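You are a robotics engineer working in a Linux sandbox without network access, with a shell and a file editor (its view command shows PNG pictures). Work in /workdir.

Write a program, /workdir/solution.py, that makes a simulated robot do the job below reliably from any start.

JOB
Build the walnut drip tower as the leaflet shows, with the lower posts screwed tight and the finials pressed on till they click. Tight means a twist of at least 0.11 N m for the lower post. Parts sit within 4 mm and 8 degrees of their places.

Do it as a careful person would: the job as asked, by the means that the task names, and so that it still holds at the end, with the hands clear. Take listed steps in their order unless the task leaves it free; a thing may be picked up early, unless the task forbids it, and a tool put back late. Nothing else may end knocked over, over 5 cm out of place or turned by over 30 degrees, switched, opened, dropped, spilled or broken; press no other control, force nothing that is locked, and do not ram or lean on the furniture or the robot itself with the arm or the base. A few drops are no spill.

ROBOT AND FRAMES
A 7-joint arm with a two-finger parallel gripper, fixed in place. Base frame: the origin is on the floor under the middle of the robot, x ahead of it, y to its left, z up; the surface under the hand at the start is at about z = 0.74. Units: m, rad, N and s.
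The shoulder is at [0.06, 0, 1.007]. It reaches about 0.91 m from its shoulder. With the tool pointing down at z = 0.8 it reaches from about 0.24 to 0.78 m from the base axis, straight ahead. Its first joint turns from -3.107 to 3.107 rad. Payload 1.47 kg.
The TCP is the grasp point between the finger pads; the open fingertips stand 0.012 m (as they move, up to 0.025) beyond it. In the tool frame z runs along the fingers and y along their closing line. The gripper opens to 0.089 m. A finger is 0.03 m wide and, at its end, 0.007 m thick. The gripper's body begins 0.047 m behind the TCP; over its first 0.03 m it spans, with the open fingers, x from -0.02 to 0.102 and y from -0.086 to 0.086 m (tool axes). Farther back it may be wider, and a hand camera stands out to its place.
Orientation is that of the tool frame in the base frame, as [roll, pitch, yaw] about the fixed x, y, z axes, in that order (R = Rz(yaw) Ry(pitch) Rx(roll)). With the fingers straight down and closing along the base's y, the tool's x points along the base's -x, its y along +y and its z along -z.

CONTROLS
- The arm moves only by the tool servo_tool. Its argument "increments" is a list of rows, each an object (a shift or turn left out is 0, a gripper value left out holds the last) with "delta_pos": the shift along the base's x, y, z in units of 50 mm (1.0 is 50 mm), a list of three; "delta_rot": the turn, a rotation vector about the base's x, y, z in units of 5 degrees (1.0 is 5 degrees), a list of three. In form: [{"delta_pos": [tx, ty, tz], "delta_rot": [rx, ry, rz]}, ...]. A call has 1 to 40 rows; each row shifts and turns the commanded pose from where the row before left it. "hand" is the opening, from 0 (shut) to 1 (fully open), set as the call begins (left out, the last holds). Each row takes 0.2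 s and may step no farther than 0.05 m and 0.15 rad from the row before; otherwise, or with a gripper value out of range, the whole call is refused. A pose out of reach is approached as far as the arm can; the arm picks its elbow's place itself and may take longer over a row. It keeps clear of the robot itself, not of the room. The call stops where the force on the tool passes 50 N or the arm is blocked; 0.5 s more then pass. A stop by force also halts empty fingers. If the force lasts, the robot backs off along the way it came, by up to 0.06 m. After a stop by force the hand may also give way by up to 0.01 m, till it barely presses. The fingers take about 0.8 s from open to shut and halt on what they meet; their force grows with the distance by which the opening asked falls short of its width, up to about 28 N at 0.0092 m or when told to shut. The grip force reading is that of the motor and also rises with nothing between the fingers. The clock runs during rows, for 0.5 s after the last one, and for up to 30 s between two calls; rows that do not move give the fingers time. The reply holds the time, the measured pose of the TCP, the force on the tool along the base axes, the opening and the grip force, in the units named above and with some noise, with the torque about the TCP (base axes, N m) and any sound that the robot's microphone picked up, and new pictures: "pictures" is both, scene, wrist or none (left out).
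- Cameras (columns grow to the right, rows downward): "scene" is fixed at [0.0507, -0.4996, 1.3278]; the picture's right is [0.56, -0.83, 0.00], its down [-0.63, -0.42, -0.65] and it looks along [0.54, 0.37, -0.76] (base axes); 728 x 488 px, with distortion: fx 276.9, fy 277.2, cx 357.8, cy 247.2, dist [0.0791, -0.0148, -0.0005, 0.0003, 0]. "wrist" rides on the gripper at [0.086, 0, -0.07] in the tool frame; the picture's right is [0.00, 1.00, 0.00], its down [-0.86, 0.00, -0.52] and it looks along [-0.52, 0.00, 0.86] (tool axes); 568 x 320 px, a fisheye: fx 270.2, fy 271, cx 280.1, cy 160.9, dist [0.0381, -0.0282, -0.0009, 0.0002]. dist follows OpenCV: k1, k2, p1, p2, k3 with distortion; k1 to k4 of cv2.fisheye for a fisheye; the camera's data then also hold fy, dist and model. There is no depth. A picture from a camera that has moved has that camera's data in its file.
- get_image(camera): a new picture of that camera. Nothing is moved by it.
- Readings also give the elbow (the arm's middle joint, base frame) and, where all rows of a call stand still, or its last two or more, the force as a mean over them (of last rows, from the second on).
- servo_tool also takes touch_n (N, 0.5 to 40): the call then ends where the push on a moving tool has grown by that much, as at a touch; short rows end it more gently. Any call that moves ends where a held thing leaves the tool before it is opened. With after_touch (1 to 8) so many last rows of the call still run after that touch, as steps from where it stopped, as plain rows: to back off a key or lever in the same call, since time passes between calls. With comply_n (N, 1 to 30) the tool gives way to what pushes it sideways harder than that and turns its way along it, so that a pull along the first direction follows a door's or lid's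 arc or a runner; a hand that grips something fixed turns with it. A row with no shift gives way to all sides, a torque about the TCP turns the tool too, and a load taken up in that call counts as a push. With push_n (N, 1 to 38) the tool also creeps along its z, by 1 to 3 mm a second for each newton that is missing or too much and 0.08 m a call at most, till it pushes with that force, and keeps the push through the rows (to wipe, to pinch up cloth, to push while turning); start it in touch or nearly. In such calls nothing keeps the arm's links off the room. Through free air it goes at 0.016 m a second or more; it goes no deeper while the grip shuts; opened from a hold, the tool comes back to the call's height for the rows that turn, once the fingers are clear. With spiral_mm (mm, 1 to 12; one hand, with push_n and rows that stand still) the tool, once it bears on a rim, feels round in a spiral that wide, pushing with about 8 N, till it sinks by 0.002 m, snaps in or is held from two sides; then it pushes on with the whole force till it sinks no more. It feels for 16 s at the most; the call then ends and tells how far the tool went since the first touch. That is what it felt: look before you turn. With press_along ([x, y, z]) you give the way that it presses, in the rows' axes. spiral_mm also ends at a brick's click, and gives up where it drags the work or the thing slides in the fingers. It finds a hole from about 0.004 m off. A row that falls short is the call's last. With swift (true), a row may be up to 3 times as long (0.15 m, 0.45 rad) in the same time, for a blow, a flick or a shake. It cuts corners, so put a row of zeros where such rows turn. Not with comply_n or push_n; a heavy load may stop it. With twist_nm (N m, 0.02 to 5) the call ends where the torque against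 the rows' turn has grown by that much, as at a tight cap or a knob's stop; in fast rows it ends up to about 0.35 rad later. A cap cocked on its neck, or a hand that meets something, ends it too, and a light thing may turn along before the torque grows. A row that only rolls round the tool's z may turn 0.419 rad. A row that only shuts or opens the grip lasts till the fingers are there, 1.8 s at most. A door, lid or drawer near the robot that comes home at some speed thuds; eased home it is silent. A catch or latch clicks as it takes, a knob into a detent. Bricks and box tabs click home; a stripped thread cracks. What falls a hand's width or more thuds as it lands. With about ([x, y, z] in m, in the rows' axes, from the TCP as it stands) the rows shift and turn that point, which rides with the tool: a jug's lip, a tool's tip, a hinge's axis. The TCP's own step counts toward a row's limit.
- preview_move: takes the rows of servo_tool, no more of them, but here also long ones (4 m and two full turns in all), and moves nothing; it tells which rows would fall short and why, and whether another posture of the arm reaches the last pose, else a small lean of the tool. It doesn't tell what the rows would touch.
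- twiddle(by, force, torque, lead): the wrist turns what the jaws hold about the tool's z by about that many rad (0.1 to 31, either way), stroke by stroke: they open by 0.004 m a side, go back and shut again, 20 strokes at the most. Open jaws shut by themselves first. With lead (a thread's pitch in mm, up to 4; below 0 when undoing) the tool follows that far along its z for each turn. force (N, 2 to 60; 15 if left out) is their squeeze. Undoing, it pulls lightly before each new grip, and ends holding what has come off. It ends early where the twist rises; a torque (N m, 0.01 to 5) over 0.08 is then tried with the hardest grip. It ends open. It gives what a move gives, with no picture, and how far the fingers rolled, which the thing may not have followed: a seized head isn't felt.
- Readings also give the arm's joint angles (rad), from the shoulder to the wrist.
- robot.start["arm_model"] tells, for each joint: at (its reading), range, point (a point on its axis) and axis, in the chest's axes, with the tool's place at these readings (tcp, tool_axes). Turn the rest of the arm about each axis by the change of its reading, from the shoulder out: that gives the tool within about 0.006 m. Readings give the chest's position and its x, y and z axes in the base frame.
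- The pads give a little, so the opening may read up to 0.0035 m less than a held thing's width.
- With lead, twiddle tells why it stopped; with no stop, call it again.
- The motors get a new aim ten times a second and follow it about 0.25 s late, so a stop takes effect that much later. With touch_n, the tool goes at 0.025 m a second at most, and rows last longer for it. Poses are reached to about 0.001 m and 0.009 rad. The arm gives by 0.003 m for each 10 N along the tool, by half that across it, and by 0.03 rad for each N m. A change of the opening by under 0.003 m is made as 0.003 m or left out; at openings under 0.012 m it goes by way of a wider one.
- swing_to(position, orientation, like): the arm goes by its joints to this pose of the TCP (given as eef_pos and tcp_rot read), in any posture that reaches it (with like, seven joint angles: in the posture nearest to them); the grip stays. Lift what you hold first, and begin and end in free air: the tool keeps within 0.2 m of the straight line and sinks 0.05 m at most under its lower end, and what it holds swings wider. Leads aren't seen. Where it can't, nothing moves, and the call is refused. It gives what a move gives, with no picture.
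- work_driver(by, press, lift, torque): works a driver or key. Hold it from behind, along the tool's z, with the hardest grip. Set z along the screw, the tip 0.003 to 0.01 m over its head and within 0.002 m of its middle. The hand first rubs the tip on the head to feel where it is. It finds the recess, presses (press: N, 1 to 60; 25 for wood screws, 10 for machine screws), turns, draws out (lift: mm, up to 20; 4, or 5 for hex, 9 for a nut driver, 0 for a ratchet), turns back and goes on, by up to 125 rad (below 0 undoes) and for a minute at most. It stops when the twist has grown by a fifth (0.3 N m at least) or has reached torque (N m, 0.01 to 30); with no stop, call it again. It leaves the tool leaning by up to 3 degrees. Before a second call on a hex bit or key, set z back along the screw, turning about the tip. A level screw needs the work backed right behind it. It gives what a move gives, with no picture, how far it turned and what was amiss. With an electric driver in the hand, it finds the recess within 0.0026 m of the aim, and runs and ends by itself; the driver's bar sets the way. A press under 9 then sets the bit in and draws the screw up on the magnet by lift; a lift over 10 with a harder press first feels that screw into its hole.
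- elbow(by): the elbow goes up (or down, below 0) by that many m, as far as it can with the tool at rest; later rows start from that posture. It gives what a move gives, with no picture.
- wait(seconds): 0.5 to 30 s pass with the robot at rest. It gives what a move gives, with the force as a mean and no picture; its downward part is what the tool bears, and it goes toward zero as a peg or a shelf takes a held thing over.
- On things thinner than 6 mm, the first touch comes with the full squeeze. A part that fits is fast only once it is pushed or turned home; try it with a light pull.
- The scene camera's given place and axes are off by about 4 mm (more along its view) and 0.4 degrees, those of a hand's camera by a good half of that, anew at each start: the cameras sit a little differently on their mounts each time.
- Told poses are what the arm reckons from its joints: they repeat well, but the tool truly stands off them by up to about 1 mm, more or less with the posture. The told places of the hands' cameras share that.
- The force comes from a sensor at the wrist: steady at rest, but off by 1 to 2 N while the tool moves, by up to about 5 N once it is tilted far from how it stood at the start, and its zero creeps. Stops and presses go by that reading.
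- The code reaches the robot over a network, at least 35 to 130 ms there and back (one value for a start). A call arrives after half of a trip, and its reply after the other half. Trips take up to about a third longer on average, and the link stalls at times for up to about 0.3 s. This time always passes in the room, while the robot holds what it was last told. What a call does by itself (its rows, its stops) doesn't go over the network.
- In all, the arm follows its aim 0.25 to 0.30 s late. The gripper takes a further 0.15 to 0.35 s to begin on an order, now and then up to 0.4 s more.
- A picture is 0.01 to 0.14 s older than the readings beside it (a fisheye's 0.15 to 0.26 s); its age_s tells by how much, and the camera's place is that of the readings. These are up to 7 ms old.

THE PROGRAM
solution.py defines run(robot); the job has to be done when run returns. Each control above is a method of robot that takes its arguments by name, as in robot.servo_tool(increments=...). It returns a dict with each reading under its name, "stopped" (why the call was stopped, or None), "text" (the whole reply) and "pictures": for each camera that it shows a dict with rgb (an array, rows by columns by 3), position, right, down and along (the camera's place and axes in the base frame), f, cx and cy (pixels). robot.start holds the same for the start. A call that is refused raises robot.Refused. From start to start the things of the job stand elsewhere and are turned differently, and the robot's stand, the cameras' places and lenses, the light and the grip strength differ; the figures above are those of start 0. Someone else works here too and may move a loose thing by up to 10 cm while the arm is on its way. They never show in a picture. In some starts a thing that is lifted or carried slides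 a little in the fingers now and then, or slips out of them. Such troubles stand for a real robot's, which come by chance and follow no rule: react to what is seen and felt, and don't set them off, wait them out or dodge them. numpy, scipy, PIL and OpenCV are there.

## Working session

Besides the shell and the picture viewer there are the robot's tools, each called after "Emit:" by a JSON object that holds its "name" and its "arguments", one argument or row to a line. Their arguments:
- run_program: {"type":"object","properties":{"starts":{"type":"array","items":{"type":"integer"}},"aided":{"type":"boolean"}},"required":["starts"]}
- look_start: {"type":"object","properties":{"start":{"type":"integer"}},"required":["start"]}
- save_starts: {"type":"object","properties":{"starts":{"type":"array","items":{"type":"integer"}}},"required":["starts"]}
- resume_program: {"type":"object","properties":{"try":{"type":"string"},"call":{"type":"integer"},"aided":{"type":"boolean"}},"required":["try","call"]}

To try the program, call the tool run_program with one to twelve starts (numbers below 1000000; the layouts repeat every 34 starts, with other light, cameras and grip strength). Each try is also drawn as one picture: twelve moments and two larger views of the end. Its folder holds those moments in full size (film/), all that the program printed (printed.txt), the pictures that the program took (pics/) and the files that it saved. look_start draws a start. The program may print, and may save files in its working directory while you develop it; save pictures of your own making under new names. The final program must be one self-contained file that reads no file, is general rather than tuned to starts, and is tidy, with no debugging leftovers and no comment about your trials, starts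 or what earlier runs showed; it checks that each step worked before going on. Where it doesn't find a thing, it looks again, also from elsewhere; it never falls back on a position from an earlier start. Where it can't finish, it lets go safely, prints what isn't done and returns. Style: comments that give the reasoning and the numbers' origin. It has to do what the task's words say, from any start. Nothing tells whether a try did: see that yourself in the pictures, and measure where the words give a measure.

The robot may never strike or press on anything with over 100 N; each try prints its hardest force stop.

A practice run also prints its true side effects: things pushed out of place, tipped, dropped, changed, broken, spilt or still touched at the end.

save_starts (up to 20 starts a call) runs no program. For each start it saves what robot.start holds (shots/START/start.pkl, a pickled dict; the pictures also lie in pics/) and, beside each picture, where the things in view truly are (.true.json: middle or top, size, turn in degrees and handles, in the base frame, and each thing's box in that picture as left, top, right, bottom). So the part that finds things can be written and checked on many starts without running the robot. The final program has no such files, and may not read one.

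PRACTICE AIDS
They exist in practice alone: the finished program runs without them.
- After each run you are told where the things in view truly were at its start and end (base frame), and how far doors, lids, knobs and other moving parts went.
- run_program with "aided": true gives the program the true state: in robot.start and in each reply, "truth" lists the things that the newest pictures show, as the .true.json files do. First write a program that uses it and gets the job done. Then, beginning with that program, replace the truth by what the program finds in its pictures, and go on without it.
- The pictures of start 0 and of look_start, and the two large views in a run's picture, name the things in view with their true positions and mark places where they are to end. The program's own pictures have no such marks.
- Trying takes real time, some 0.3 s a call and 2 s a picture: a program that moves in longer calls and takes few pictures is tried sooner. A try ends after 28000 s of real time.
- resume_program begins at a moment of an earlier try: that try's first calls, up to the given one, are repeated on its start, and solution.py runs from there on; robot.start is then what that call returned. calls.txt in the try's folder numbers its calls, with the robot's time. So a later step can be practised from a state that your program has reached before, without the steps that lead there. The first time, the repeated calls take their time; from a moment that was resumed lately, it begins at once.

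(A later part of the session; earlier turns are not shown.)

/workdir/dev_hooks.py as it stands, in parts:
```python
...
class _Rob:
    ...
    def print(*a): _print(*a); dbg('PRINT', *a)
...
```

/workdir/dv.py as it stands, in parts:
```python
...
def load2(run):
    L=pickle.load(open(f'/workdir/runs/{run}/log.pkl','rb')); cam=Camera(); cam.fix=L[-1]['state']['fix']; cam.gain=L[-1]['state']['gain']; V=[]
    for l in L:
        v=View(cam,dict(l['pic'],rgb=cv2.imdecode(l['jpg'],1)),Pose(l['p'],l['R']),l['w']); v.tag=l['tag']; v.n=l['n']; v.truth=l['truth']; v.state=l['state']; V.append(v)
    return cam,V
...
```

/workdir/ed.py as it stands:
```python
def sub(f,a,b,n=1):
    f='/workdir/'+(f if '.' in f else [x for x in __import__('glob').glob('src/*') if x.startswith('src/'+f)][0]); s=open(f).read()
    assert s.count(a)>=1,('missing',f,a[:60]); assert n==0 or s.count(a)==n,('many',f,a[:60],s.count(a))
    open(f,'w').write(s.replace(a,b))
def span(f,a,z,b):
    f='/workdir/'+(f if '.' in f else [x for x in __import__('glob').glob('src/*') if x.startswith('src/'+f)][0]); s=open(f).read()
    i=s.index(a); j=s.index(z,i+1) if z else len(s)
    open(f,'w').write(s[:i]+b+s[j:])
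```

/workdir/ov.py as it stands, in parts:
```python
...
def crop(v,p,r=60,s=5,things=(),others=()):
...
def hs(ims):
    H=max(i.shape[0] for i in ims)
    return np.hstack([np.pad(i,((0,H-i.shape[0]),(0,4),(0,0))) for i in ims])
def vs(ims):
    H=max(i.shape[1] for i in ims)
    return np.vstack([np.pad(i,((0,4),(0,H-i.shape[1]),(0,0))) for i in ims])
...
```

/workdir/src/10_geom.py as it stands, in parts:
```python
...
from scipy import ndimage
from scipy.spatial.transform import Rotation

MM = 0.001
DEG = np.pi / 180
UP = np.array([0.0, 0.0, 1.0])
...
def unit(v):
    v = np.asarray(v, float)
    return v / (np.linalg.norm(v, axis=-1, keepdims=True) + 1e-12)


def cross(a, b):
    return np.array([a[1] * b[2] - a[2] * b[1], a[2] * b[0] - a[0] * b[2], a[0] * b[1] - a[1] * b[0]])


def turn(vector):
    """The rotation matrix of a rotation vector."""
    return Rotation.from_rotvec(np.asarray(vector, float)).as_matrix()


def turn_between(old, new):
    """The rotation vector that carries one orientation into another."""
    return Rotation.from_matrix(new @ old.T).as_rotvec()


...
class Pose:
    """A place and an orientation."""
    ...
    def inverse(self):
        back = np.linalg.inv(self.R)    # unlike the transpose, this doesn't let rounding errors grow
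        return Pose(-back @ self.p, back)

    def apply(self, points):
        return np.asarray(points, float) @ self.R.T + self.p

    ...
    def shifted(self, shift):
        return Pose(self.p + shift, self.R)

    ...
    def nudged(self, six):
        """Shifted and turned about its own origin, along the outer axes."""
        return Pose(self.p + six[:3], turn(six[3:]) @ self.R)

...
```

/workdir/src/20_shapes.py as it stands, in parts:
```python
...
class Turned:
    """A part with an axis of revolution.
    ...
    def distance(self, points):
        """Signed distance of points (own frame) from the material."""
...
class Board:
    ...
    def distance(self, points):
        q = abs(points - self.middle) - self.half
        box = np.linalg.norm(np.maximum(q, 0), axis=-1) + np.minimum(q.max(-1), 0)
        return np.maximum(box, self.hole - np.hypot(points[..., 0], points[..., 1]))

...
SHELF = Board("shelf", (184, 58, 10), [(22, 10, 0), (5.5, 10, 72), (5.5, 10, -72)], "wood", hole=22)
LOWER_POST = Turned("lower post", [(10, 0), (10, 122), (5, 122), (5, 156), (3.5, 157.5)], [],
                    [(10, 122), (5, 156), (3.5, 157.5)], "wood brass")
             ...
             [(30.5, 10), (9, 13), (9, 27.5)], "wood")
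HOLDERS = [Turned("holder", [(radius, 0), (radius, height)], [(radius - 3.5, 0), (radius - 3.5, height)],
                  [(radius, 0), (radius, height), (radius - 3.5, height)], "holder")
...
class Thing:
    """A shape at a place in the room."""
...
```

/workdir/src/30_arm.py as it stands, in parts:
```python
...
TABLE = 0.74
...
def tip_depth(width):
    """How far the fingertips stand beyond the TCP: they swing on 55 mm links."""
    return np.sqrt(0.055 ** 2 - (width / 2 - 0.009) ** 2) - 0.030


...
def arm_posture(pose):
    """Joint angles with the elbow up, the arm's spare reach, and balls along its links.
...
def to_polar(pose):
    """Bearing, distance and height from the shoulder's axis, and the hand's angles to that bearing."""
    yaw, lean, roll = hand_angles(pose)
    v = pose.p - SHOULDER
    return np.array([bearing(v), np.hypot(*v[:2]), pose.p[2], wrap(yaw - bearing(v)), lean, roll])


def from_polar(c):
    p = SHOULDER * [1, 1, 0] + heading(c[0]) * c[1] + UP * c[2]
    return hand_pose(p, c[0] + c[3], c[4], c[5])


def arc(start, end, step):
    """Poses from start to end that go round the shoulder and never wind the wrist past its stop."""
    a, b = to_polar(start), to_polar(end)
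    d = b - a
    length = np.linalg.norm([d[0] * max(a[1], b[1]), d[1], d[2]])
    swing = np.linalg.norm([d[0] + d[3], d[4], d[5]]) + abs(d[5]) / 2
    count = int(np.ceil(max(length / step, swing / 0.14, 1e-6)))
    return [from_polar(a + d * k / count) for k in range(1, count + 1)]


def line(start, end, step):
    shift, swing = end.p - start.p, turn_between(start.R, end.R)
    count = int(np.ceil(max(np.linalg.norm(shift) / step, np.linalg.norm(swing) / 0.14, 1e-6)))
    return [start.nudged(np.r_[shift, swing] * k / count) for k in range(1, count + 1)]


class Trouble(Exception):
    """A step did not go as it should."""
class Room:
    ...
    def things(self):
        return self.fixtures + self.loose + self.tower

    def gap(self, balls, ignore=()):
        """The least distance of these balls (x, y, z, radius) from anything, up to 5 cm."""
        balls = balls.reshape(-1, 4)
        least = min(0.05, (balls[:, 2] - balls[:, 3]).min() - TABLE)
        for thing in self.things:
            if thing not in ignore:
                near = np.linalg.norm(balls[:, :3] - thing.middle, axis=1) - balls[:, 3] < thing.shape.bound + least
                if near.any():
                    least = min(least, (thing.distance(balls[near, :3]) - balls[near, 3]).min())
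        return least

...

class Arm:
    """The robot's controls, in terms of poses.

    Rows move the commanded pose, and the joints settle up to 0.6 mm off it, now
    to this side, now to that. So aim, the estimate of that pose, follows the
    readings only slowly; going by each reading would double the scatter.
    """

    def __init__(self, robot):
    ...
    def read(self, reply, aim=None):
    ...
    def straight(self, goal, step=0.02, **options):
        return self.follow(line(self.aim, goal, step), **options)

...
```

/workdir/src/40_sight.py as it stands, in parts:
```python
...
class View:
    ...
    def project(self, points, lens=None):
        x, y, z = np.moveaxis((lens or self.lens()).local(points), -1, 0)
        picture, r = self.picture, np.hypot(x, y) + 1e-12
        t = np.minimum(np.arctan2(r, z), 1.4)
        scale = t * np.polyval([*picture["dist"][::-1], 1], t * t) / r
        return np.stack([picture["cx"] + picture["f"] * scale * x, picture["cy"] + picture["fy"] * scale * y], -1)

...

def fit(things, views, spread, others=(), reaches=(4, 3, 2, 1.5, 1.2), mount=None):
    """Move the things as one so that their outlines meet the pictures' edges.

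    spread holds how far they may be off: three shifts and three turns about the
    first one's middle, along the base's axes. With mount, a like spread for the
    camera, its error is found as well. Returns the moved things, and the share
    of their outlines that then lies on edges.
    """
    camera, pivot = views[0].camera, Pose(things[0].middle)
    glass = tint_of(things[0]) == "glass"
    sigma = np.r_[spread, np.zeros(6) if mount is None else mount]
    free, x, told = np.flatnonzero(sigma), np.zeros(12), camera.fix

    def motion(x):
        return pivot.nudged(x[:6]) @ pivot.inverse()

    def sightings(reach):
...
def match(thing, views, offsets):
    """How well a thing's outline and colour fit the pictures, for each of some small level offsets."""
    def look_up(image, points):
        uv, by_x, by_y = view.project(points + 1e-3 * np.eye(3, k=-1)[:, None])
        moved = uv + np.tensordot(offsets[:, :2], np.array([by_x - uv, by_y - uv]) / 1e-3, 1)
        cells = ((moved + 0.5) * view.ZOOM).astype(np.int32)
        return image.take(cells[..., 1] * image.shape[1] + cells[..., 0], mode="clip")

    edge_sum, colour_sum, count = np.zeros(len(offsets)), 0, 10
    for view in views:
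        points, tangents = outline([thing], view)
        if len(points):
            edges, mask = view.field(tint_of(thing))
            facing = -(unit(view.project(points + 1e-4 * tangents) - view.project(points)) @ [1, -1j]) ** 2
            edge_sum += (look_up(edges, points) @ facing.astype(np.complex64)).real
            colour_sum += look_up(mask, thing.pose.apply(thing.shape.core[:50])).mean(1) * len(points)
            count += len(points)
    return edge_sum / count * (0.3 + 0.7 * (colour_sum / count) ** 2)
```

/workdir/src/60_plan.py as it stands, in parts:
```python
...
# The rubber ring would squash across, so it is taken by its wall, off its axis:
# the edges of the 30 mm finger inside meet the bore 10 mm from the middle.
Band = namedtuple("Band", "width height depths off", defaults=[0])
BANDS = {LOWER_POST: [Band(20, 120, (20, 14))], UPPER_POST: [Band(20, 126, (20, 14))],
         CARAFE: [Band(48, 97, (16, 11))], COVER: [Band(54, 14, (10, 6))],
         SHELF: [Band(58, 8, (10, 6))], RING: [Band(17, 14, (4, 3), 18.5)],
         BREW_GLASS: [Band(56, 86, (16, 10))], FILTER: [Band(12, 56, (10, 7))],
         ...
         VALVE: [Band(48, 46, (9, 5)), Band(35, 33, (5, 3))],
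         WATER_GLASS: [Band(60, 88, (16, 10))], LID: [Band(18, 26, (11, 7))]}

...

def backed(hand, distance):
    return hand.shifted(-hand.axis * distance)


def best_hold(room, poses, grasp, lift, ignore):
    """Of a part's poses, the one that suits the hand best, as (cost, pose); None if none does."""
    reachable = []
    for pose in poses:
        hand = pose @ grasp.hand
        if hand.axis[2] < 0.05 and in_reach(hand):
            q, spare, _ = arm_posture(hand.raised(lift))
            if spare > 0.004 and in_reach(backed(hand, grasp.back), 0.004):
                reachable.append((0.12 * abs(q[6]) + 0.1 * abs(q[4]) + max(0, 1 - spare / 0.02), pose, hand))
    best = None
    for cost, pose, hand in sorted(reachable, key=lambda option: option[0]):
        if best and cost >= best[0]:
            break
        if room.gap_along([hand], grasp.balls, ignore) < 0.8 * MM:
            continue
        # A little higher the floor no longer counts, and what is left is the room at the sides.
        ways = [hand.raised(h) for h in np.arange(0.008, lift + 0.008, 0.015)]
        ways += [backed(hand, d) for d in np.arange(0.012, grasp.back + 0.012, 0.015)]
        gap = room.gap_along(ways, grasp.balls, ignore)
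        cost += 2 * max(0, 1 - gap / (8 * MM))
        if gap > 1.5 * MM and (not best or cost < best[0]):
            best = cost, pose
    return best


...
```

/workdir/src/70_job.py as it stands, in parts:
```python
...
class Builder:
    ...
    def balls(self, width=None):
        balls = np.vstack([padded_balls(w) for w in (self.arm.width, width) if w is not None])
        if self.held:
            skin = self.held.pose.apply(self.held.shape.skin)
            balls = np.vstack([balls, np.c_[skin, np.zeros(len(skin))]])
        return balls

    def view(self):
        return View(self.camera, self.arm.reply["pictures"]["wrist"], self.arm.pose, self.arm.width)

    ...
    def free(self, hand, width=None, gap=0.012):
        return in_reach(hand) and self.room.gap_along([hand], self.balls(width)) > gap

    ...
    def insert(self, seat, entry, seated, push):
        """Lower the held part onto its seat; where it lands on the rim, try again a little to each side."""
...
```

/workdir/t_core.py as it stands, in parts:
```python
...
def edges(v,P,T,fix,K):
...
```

```bash
cd /workdir && python3 - <<'E'
from ed import *
span('20','LOWER_POST = Turned','HOLDERS =','''LOWER_POST = Turned("lower post", [(9.9, 0), (9.9, 122), (4.9, 122), (4.9, 156), (3.5, 157.5)], [],
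                    [(10, 121.8), (5, 155.8), (3.5, 157.7)], "wood brass")
UPPER_POST = Turned("upper post", [(9.8, 0), (9.9, 128), (4.9, 128), (4.9, 147), (3.5, 148.5)], [],
                    [(10, 128.2), (4.9, 129), (5, 147), (3.5, 148.7)], "dark brass")
CARAFE = Turned("carafe", [(38, 0), (38.5, 3), (40.2, 30), (40.5, 52), (24.6, 78), (24.6, 100.5)],
                [(36.5, 4), (38.5, 52), (22.6, 78), (22.6, 100.5)], [(38.5, 3), (24.3, 100.5), (22.5, 100.3)], "glass")
COVER = Turned("carafe cover", [(20, 0), (20, 8), (27, 8), (27, 15)], [(8, 0), (8, 15)],
               [(27, 9), (27, 15), (8, 15)], "dark")
RING = Turned("seat ring", [(21.7, 0), (21.7, 8.5), (27, 8.5), (27, 16)], [(18.5, 0), (18.5, 16)],
              [(27, 9.3), (27, 15.8), (18.4, 15.7), (18.6, 1.2)], "white")
BREW_GLASS = Turned("brew glass", [(3, 0), (3, 10), (17.3, 12), (17.3, 19), (27.8, 25.5), (27.8, 94.5)],
                    [(15, 22), (25.6, 28), (25.6, 94.5)], [(27.3, 25.2), (28, 94.5), (25.6, 94.5)], "glass")
FILTER = Turned("stone filter", [(23.2, 0), (24, 4.5), (2.4, 4.5), (2.4, 45), (6, 45), (6, 57), (4.5, 58.5)], [],
                [(23.8, 4.4), (20.6, 6), (6, 57), (4.4, 58.5)], "white stone")
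DISH = Turned("shower dish", [(24.5, 0), (24.5, 6), (29.3, 6), (29.3, 16.2)],
              [(23, 2), (23, 7), (28, 8), (28, 16.2)], [(29.3, 6.4), (29.3, 16.3)], "copper glint")
FINIAL = Turned("finial", [(10.1, 0), (10.4, 5), (10.4, 11.5), (10, 16), (6.5, 22)], [],
                [(10.3, 6), (6.6, 21.8)], "brass glint")
VALVE = Turned("drip valve", [(2.7, 0), (2.7, 8), (5, 8), (5, 27), (17.5, 27), (17.5, 40), (24, 40), (24, 48.2)],
               [(15.5, 30), (15.5, 48.2)], [(24, 48.2), (15.6, 47.2)], "brass glint")
WATER_GLASS = Turned("water glass", [(12.8, 0), (12.8, 14), (28.4, 25.5), (29.5, 96)],
                     [(11.5, 16), (27, 27), (27.7, 96)], [(28.5, 26), (29.7, 96), (27.7, 96)], "glass")
LID = Turned("lid", [(27, 0), (27, 6.5), (30.5, 6.5), (30.7, 10.6), (9, 13.5), (9, 27.3)], [],
             [(30.7, 10.7), (8.9, 13.5), (9, 27.2)], "wood")
''')
sub('60','RING: [Band(17, 14, (4, 3), 18.5)]','RING: [Band(15.7, 14, (4, 3), 19.1)]')
sub('60','meet the bore 10 mm from','meet the bore 11 mm from')
sub('60','CARAFE: [Band(48,','CARAFE: [Band(49.5,')
sub('60','WATER_GLASS: [Band(60,','WATER_GLASS: [Band(59,')
sub('10','from scipy.spatial','from scipy.sparse.csgraph import dijkstra\nfrom scipy.spatial')
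span('30','def arc(','def line(','''def polar_span(a, b):
    """The length of the way between two polar poses, and the hand's turn on it."""
    d = b - a
    return (np.linalg.norm([d[0] * max(a[1], b[1]), d[1], d[2]]),
            np.linalg.norm([d[0] + d[3], d[4], d[5]]) + abs(d[5]) / 2)


def arc(start, end, step, swing=0.14):
    """Poses from start to end that go round the shoulder and never wind the wrist past its stop."""
    a, b = to_polar(start), to_polar(end)
    count = int(np.ceil(max(*np.divide(polar_span(a, b), (step, swing)), 1e-6)))
    return [from_polar(a + (b - a) * k / count) for k in range(1, count + 1)]


def backed(hand, distance):
    return hand.shifted(-hand.axis * distance)


def detours(end):
    """Places by which to leave or reach a pose: higher, nearer the robot, with the hand as it is or straight."""
    c = to_polar(end)
    heights = [c[2] + 0.025, c[2] + 0.06] + [z for z in (0.94, 1.01, 1.08, 1.15, 1.22, 1.3) if z > c[2] + 0.08]
    radii = [c[1]] + [r for r in (c[1] - 0.04, 0.55, 0.45, 0.32) if r < c[1] - 0.03]
    attitudes = [c[3:]] + [[0, lean, 0] for lean in (0, 0.5) if np.linalg.norm(c[3:] - [0, lean, 0]) > 0.45]
    return ([backed(end, 0.04), backed(end, 0.08)]
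            + [from_polar([c[0], r, z, *angles]) for z, r, angles in product(heights, radii, attitudes)])


''')
span('60','def backed(','def best_hold(','')
span('30','    def gap(self','class Arm:','''    def gaps(self, poses, balls, ignore=()):
        """For each pose, how near the arm and the hand's balls come to anything, up to 5 cm; -1 out of reach."""
        postures = [arm_posture(pose) for pose in poses]
        placed = np.array([np.vstack([np.c_[pose.apply(balls[:, :3]), balls[:, 3]], posture[2]])
                           for pose, posture in zip(poses, postures)])
        centres, radii = placed[..., :3], placed[..., 3]
        gaps = np.minimum(0.05, centres[..., 2] - radii - TABLE)
        low, high = centres.min((0, 1)) - 0.12, centres.max((0, 1)) + 0.12
        for thing in self.things:
            middle, bound = thing.middle, thing.shape.bound
            if thing not in ignore and (low < middle + bound).all() and (high > middle - bound).all():
                near = ((centres - middle) ** 2).sum(-1) < (bound + radii + 0.05) ** 2
                gaps[near] = np.minimum(gaps[near], thing.distance(centres[near]) - radii[near])
        return np.where([posture[1] > 0.001 for posture in postures], gaps.min(1), -1.0)

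    def gap(self, poses, balls, ignore=()):
        return self.gaps(poses, balls, ignore).min()

    def route(self, start, goal, balls):
        """The legs of a short, free way. Legs are checked only once the shortest way leads over them."""
        ends = np.array([start.p, goal.p])
        tight = self.gaps([start, goal], balls)

        def toll(poses):
            """A way may be as tight as its ends are there; farther on it needs 8 mm, and should have 3 cm."""
            gaps = self.gaps(poses, balls)
            away = np.linalg.norm(np.array([pose.p for pose in poses])[:, None] - ends, axis=2)
            needed = np.minimum(0.008, (np.minimum(0.7 * tight, tight - MM) + 0.15 * away).min(1))
            wanted = np.minimum(0.03, (tight + 0.3 * away).min(1))
            return np.inf if (gaps < needed).any() else 25 * max(0, (wanted - gaps).max())

        if toll(arc(start, goal, 0.012, 0.07)) == 0:
            return [(start, goal)]
        stops = [start, goal] + [pose for end in (start, goal) for pose in detours(end) if toll([pose]) < 0.4]
        polar = [to_polar(stop) for stop in stops]
        costs = np.array([[np.dot(polar_span(a, b), (1, 0.08)) + 0.02 for a in polar] for b in polar])
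        checked = set()
        while len(checked) < 1500:
            lengths, before = dijkstra(costs, indices=0, return_predecessors=True)
            if np.isinf(lengths[1]):
                break
            way = [1]
            while way[0]:
                way.insert(0, before[way[0]])
            legs = [leg for leg in zip(way, way[1:]) if leg not in checked]
            if not legs:
                return [(stops[a], stops[b]) for a, b in zip(way, way[1:])]
            for a, b in legs:
                checked |= {(a, b), (b, a)}
                # Most legs that fail do so grossly, which a coarse look shows sooner.
                extra = toll(arc(stops[a], stops[b], 0.06, 0.4))
                costs[a, b] = costs[b, a] = costs[a, b] + (extra if np.isinf(extra) else toll(arc(stops[a], stops[b], 0.012, 0.07)))
        raise Trouble("there is no free way for the arm")


''')
sub('60','gap_along','gap',0); sub('70','gap_along','gap',0)
sub('40','''def fit(things, views, spread, others=(), reaches=(4, 3, 2, 1.5, 1.2), mount=None):''','''def fit(things, views, spread, others=(), reaches=(4, 3, 2, 1.5, 1.2), mount=None, pivot=None):''')
sub('40','''    spread holds how far they may be off: three shifts and three turns about the
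    first one's middle, along the base's axes. With mount, a like spread for the
    camera, its error is found as well. Returns the moved things, and the share
    of their outlines that then lies on edges.''','''    spread holds how far they may be off: three shifts and three turns in the frame
    of pivot, or else about the first one's middle. With mount, a like spread for
    the camera, its error is found as well. Returns the moved things, and the
    share of their outlines that then lies on edges.''')
sub('40','camera, pivot = views[0].camera, Pose(things[0].middle)','camera, pivot = views[0].camera, pivot or Pose(things[0].middle)')
sub('40','return pivot.nudged(x[:6]) @ pivot.inverse()','return pivot @ Pose(x[:3], turn(x[3:6])) @ pivot.inverse()')
sub('40','''some small level offsets''','''some small offsets''')
sub('40','''        uv, by_x, by_y = view.project(points + 1e-3 * np.eye(3, k=-1)[:, None])
        moved = uv + np.tensordot(offsets[:, :2], np.array([by_x - uv, by_y - uv]) / 1e-3, 1)''','''        uv = view.project(points + MM * np.eye(4, 3, -1)[:, None])
        moved = uv[0] + np.tensordot(offsets / MM, uv[1:] - uv[0], 1)''')
open('src/50_find.py','a').write('''

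def measure_hold(view, held):
    """How a part sits in the fingers: as expected, or else slid and swung between the pads.

    Poses are in the tool frame. Returns the pose, and whether the part has slid.
    """
    hand, shape = view.hand, held.shape
    pinch = hand @ Pose([0, 0, tip_depth(view.width) - 0.005])
    expected = Thing(shape, hand @ held.pose)
    (kept,), support = fit([expected], [view], [0.0007, 0.0006, 0.0005, 0.005, 0.008, 0.005], pivot=pinch)
    across = hand.R[:, 1]
    down = unit(across * across[2] - UP)
    steps = np.arange(-4, 4.1, 0.5) * MM
    offsets = np.array([down * d + cross(down, across) * s for d in steps for s in steps[3:-3]])
    guesses = []
    for slide, swing in product((0, 0.008, 0.016, 0.024), np.arange(-24, 25, 2) * DEG):
        pose = (pinch.nudged(np.r_[down * slide, across * swing]) @ pinch.inverse()) @ expected.pose
        # Of poses that look alike, the one that asks for the least sideways creep and swing is the likeliest.
        score = match(Thing(shape, pose), [view], offsets) * (1 - 30 * abs(offsets @ cross(down, across)) - 0.25 * abs(swing))
        guesses.append((score.max(), Thing(shape, pose.shifted(offsets[score.argmax()]))))
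    fits = [fit([guess], [view], [0.001, 0.0006, 0.002, 0.005, 0.03, 0.005], pivot=pinch)
            for _, guess in sorted(guesses, key=lambda guess: -guess[0])[:4]]
    (moved,), better = max(fits, key=lambda result: result[1])
    ends = np.array([0 * UP, shape.height * UP])
    slid = better > support + 0.06 and np.linalg.norm(moved.pose.apply(ends) - kept.pose.apply(ends), axis=1).max() > 1.5 * MM
    return hand.inverse() @ (moved if slid else kept).pose, slid, support, better
''')
E
cat > t_hold.py <<'E'
exec(open('rz.py').read())
rng=np.random.default_rng(0)
for run in sys.argv[1:]:
    cam,V=load2(run)
    for i,v in enumerate(V):
        h=st(v,'held')
        if h and v.tag.startswith('take'):
            for u in [v]+[u for u in V[i+1:i+2] if u.tag.startswith('bring')]:
                t0=time.time(); p,slid,s,b=measure_hold(u,h); t0=time.time()-t0
                out=f'{run[4:]} {h.shape.name[:9]:9s} {(p.p-h.pose.p)*1000} {turn_between(h.pose.R,p.R)[1]/DEG:.1f} {int(slid)} {s:.2f} {b:.2f} |'
                for sl,sw in ((3,0),(8,0),(14,0),(5,8)):
                    pin=Pose([0,0,tip_depth(u.width)-.005]); down=-u.hand.R[2]*[1,0,1]
                    fake=(pin.nudged(np.r_[down*sl*MM,0,sw*DEG,0])@pin.inverse()).inverse()@p
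                    q,slid2,s2,b2=measure_hold(u,Thing(h.shape,fake)); e=(q.p-p.p)*1000
                    out+=f' {int(slid2)} x{e[0]:.1f} z{e[2]:.1f} a{turn_between(p.R,q.R)[1]/DEG:.0f} ({s2:.2f}) |'
                print(out.replace('-0.0','0').replace('0.0','0'))
E
time (python3 t_hold.py 011_start3 011_start6 014_start6 > /tmp/a.txt & python3 t_hold.py 013_start6 > /tmp/b.txt; wait); cat /tmp/a.txt /tmp/b.txt
```

```text
start3 lower pos [-0.84  1.52 22.51] 0.6 1 0.46 0.67 | 1 x-0.1 z0.8 a0 (0.58) | 1 x0 z0.4 a0 (0.53) | 1 x0 z0.4 a0 (0.52) | 1 x0 z0.4 a0 (0.38) |
start3 lower pos [-1.63  0.32 21.76] -0.2 1 0.47 0.65 | 1 x-0.2 z0.4 a0 (0.52) | 1 x-0.8 z2.3 a1 (0.50) | 1 x-0.2 z0.4 a0 (0.49) | 1 x-0.1 z0.4 a0 (0.32) |
start6 lower pos [-0.33  0.38 -0.16] 0 0 0.73 0.73 | 1 x-0.1 z0 a-0 (0.67) | 0 x-0.2 z-8.0 a-0 (0.70) | 1 x-0.1 z0 a-0 (0.65) | 1 x-0.1 z0 a-0 (0.42) |
start6 lower pos [-0.52  01 -0.32] -0.1 0 0.72 0.72 | 0 x0.9 z-2.9 a0 (0.67) | 1 x0 z-0.1 a-0 (0.65) | 1 x-0.1 z0 a0 (0.62) | 1 x0.1 z-0.3 a-0 (0.39) |
start6 lower pos [-1.15  0.85 -0.78] 0 0 0.68 0.70 | 0 x0.5 z-3.0 a0 (0.68) | 0 x-0.2 z-8.0 a-0 (0.68) | 1 x-0.1 z-0.4 a-0 (0.63) | 1 x-0.1 z-0.4 a-0 (0.44) |
start6 lower pos [-1.17  0.51 -0.74] 0 0 0.65 0.68 | 0 x0.6 z-2.8 a0 (0.63) | 1 x-0.1 z-0.2 a-0 (0.55) | 1 x-0.1 z-0.2 a-0 (0.50) | 1 x-0.1 z-0.2 a-0 (0.39) |
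start6 carafe    [-0.94  0.3   2.26] -0.9 1 0.50 0.64 | 1 x0 z0 a-0 (0.45) | 1 x0 z0 a-0 (0.30) | 1 x0 z0 a-0 (0.33) | 1 x0 z0 a-0 (0.26) |
start6 carafe    [-1.4  -0.25  2.29] -0.8 1 0.47 0.64 | 1 x0 z0 a-0 (0.44) | 1 x0 z0 a-0 (0.33) | 1 x0 z0 a-0 (0.27) | 1 x0 z0 a-0 (0.26) |
start6 carafe co [-0.5   0.67  0.4 ] 0 0 0.76 0.77 | 1 x-0.5 z0.5 a-0 (0.30) | 1 x-0.4 z0.4 a-0 (0.32) | 1 x-0.4 z0.4 a-0 (0.25) | 1 x-0.4 z0.4 a-0 (0.41) |
start6 carafe co [-0.61 -0.29  0.34] 0.1 0 0.74 0.75 | 1 x-0.8 z0.7 a-1 (0.33) | 1 x-0.5 z0.5 a-0 (0.28) | 1 x-0.8 z0.7 a-1 (0.16) | 1 x-0.5 z0.5 a-0 (0.39) |
start6 shelf     [ 0.36  0.18 09] 0.1 0 0.73 0.74 | 0 x0.6 z-0.8 a0 (0.62) | 1 x0 z0 a0 (0.20) | 1 x0.1 z-0.1 a0 (0.24) | 1 x0.1 z-0.1 a0 (0.34) |
start6 shelf     [ 0.75 -0.15 -0.28] 0.1 0 0.74 0.74 | 0 x0.5 z-0.7 a0 (0.66) | 1 x0.1 z-0.1 a0 (0.18) | 1 x0.1 z-0.1 a0 (0.15) | 1 x0.1 z-0.1 a0 (0.33) |
start6 seat ring [05  0.51 08] -0.2 0 0.69 0.70 | 1 x-0.2 z0.1 a-0 (0.60) | 1 x-0.2 z0.1 a-0 (0.37) | 1 x-0.2 z0.1 a-0 (0.24) | 1 x-0.2 z0.1 a-0 (0.45) |
start6 seat ring [0.29 0.39 04] -0.1 0 0.72 0.72 | 1 x-0.2 z0.2 a-0 (0.61) | 1 x-0.1 z0.1 a-0 (0.34) | 1 x-0.2 z0.1 a-0 (0.21) | 1 x-0.1 z0.1 a-0 (0.43) |
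start6 drip valv [-0.31  0.97 03] -0.1 0 0.50 0.51 | 1 x-0.3 z0.2 a-0 (0.35) | 1 x-0.3 z0.2 a-0 (0.27) | 1 x-0.3 z0.2 a-0 (0.22) | 1 x-0.3 z0.1 a-0 (0.30) |
start6 drip valv [-0.29  1.08  02] 0 0 0.56 0.54 | 1 x-0.2 z0.2 a-0 (0.50) | 1 x-0.2 z0.2 a-0 (0.33) | 1 x-0.2 z0.2 a-0 (0.28) | 1 x-0.2 z0.2 a-0 (0.29) |
start6 drip valv [0.8  1.01 05] 0.2 0 0.60 0.61 | 0 x1.5 z-1.4 a1 (0.58) | 1 x0.6 z-0.4 a0 (0.35) | 1 x0.7 z-0.6 a0 (0.27) | 1 x0.7 z-0.6 a0 (0.24) |
start6 drip valv [02 -0.14 -0.15] 0 0 0.57 0.57 | 1 x0.2 z-0.2 a0 (0.41) | 1 x0.2 z-0.2 a0 (0.26) | 1 x0.2 z-0.2 a0 (0.20) | 1 x0.3 z-0.3 a0 (0.27) |
start6 drip valv [-0.33 -0.19  06] -0.1 0 0.57 0.59 | 1 x-1.3 z0.7 a-1 (0.37) | 1 x-0.5 z0.3 a-0 (0.27) | 1 x-0.5 z0.3 a-0 (0.21) | 1 x-0.5 z0.3 a-0 (0.33) |
start6 drip valv [-0.7   0.68 -0.25] -0.2 0 0.64 0.63 | 0 x1.1 z-1.1 a0 (0.58) | 1 x-0.2 z0.1 a-0 (0.29) | 1 x-0.2 z0.1 a-0 (0.19) | 1 x-0.3 z0.1 a-0 (0.32) |
start6 seat ring [0.46 0.7  0.4 ] 0 0 0.74 0.74 | 1 x-0.2 z0.2 a-0 (0.65) | 1 x-0.2 z0.2 a-0 (0.36) | 1 x-0.2 z0.2 a-0 (0.21) | 1 x-0.2 z0.2 a-0 (0.45) |
start6 seat ring [0.94 0.52 0.27] -0.1 0 0.66 0.66 | 1 x-0.1 z0.1 a-0 (0.58) | 1 x-0.1 z0.1 a-0 (0.25) | 1 x-0.1 z0 a-0 (0.20) | 1 x-0.1 z0.1 a-0 (0.42) |
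start6 brew glas [-0.2   0.12 -0.1 ] 0 0 0.58 0.58 | 1 x-0.1 z0.1 a-0 (0.39) | 1 x0 z0 a-0 (0.27) | 1 x0 z0 a-0 (0.22) | 1 x0 z0 a-0 (0.28) |
start6 brew glas [ 0.36  0.47 -0.48] 0.3 0 0.54 0.54 | 1 x0.1 z0 a0 (0.43) | 1 x0.1 z-0.1 a0 (0.27) | 1 x0.2 z-0.1 a0 (0.27) | 1 x0.1 z-0.1 a0 (0.24) |
start6 stone fil [ 0.25 -0.38  0.43] -0.1 0 0.61 0.62 | 1 x-0.2 z0.4 a0 (0.46) | 1 x-0.2 z0.3 a-0 (0.31) | 1 x-0.3 z0.7 a0 (0.26) | 1 x-0.2 z0.3 a-0 (0.29) |
start6 stone fil [02 -0.35  0.41] -0.1 0 0.65 0.66 | 1 x-0.3 z0.5 a0 (0.48) | 1 x-0.2 z0.5 a0 (0.26) | 1 x-0.2 z0.5 a0 (0.25) | 1 x-0.1 z0.2 a-0 (0.32) |
start6 shower di [ 0.31 -0.16 -0.26] 0 0 0.61 0.63 | 0 x1.3 z-2.3 a-0 (0.61) | 1 x0.5 z-0.5 a0 (0.31) | 1 x0.5 z-0.5 a0 (0.21) | 1 x0.7 z-0.7 a1 (0.39) |
start6 shower di [ 0.47 -0.14 -0.13] 0 0 0.55 0.57 | 0 x1.3 z-2.3 a0 (0.58) | 1 x0.4 z-0.4 a0 (0.27) | 1 x0.6 z-0.6 a1 (0.15) | 1 x0.4 z-0.4 a0 (0.34) |
start6 upper pos [-0.17  0.24  02] -0.2 0 0.69 0.69 | 1 x0.1 z-0.4 a-0 (0.53) | 1 x0 z-0.3 a-0 (0.45) | 1 x0.2 z-0.9 a-0 (0.42) | 1 x0.1 z-0.7 a-0 (0.41) |
start6 upper pos [07 -0.13  01] -0.1 0 0.67 0.69 | 1 x0.1 z-0.6 a-0 (0.53) | 1 x0.1 z-0.7 a-0 (0.48) | 1 x0.1 z-0.7 a-0 (0.42) | 1 x0.2 z-0.6 a-0 (0.36) |
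start6 upper pos [-0.46 -0.11 -0.41] 0 0 0.66 0.67 | 1 x0.1 z-0.3 a-0 (0.51) | 1 x0.2 z-0.8 a-0 (0.46) | 1 x0.2 z-0.9 a-0 (0.43) | 1 x0.2 z-0.7 a-0 (0.38) |
start6 upper pos [-0.51 -0.15 -0.53] 0 0 0.62 0.66 | 1 x0.4 z-1.1 a-0 (0.47) | 1 x0.4 z-1.2 a-0 (0.44) | 1 x0.5 z-1.4 a-0 (0.42) | 1 x0.6 z-1.4 a-0 (0.40) |
start6 shelf     [ 0.17  07 01] 0.2 0 0.74 0.75 | 1 x0.1 z-0.3 a0 (0.35) | 1 x0.2 z-0.4 a0 (0.28) | 1 x0.3 z-0.4 a0 (0.23) | 1 x0.3 z-0.4 a0 (0.33) |
start6 shelf     [ 0.75 06  06] 0.3 0 0.73 0.73 | 0 x0.6 z-0.9 a0 (0.59) | 1 x0.1 z-0.1 a0 (0.21) | 1 x0 z0 a0 (0.19) | 1 x0.1 z0 a0 (0.30) |
start6 finial    [-2.52 -0.17  4.04] -1.1 1 0.31 0.51 | 1 x0.3 z-0.3 a0 (0.42) | 1 x0.3 z-0.3 a0 (0.22) | 1 x1.3 z-1.8 a-2 (0.13) | 1 x0.3 z-0.3 a0 (0.22) |
start6 finial    [-1.06  02  3.63] -0.6 1 0.23 0.45 | 1 x0 z-0.2 a-0 (0.36) | 1 x0 z-0.2 a-0 (0.24) | 1 x0 z-0.2 a-0 (0.17) | 1 x0 z-0.2 a-0 (0.33) |
start6 finial    [ 02 -0.15  06] 0 0 0.52 0.53 | 1 x0.1 z-0.2 a-0 (0.45) | 1 x-0.9 z0.9 a0 (0.34) | 1 x-0.9 z0.9 a0 (0.28) | 1 x0.3 z-0.4 a-0 (0.37) |
start6 finial    [ 03 -0.21 06] 0 0 0.54 0.53 | 0 x2.1 z-2.1 a-0 (0.51) | 1 x0 z0.1 a0 (0.30) | 1 x1.2 z-1.2 a-0 (0.23) | 1 x1.2 z-1.2 a-0 (0.31) |
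start6 seat ring [ 0.32  0.43 02] -0.4 0 0.70 0.71 | 1 x-0.3 z0.2 a-1 (0.61) | 1 x-0.3 z0.2 a-1 (0.33) | 1 x-0.3 z0.2 a-1 (0.20) | 1 x-0.3 z0.2 a-1 (0.45) |
start6 seat ring [ 1.2   0.3  -0.26] -0.3 0 0.68 0.71 | 1 x0 z-0.2 a-0 (0.64) | 1 x0.1 z-0.2 a-0 (0.27) | 1 x0 z-0.2 a-0 (0.18) | 1 x0.1 z-0.2 a-0 (0.44) |
real	1m26.128s
user	2m49.180s
sys	0m1.415s
```

```bash
cd /workdir && grep -A6 "step 13\|step 14" runs/013_start6/trace.txt | cut -c1-140; python3 - <<'E'
exec(open('rz.py').read())
cam,V=load2('013_start6'); ims=[]
for i,v in enumerate(V):
    h=st(v,'held')
    if h and h.shape is FINIAL and v.tag.startswith('take'):
        t=[t for t in st(V[i-1],'loose') if t.shape is FINIAL]; t=min(t,key=lambda t:np.linalg.norm(t.middle-v.hand.p))
        p,*_=measure_hold(v,h)
        ims.append(hs([crop(V[i-2],t.middle,40,5,[t]),crop(V[i-1],t.middle,40,5,[t]),crop(v,v.hand.apply(h.middle),40,5,[Thing(FINIAL,v.hand@h.pose)]),crop(v,v.hand.apply(h.middle),40,5,[Thing(FINIAL,v.hand@p)])]))
cv2.imwrite('v/a.png',vs(ims))
E
```

```text
[208 640] ==== step 13 finial cpu 10 q3 0.075
[208 640] plan pick [-30.    7.9  -0.1] place [39.2  8.   0. ] cost 0.62 at [785.8 -22.4 758.8] tilt 0
[210 647]   remeasure finial 2 [-0.5 -0.8  0.8] tilt 0.9 r 0.54 z 748.6
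[210 647]   remeasure finial 1 [-0.7  0.3 -1.4] tilt 1.4 r 0.48 z 747.2
[213 651]     grip 0.0 -> 20.3 27.3 [-0.9 -0.5  2.7]
[214 652]   hold [ 0.1 -0.1  0.2] [ 0.  -0.2  0. ] support 0.3 w 0.0203
[215 658]   hold [ 0.5 -0.2  0.4] [-0.  0. -0.] support 0.31 w 0.0203
--
[224 672] ==== step 14 finial cpu 12 q3 -0.009
[224 672] plan pick [45.1 32.1 -0.1] place [39.4 32.   0. ] cost 1.94 at [846.7 150.3 753.3] tilt 0
[226 678]   remeasure finial 2 [ 0.3 -0.5 -1.6] tilt 0.6 r 0.56 z 740.7
[226 678]   remeasure finial 1 [-0.1 -0.1 -1.5] tilt 0.7 r 0.53 z 739.2
[229 682]     grip 0.0 -> 20.7 28.2 [-0.5 -0.4 -0. ]
[230 684]   hold [-0.2 -0.  -0.3] [-0.1 -0.  -0. ] support 0.34 w 0.0207
[231 690]   hold [ 0.  -0.2 -0.2] [-0.   0.1 -0. ] support 0.33 w 0.0207
```

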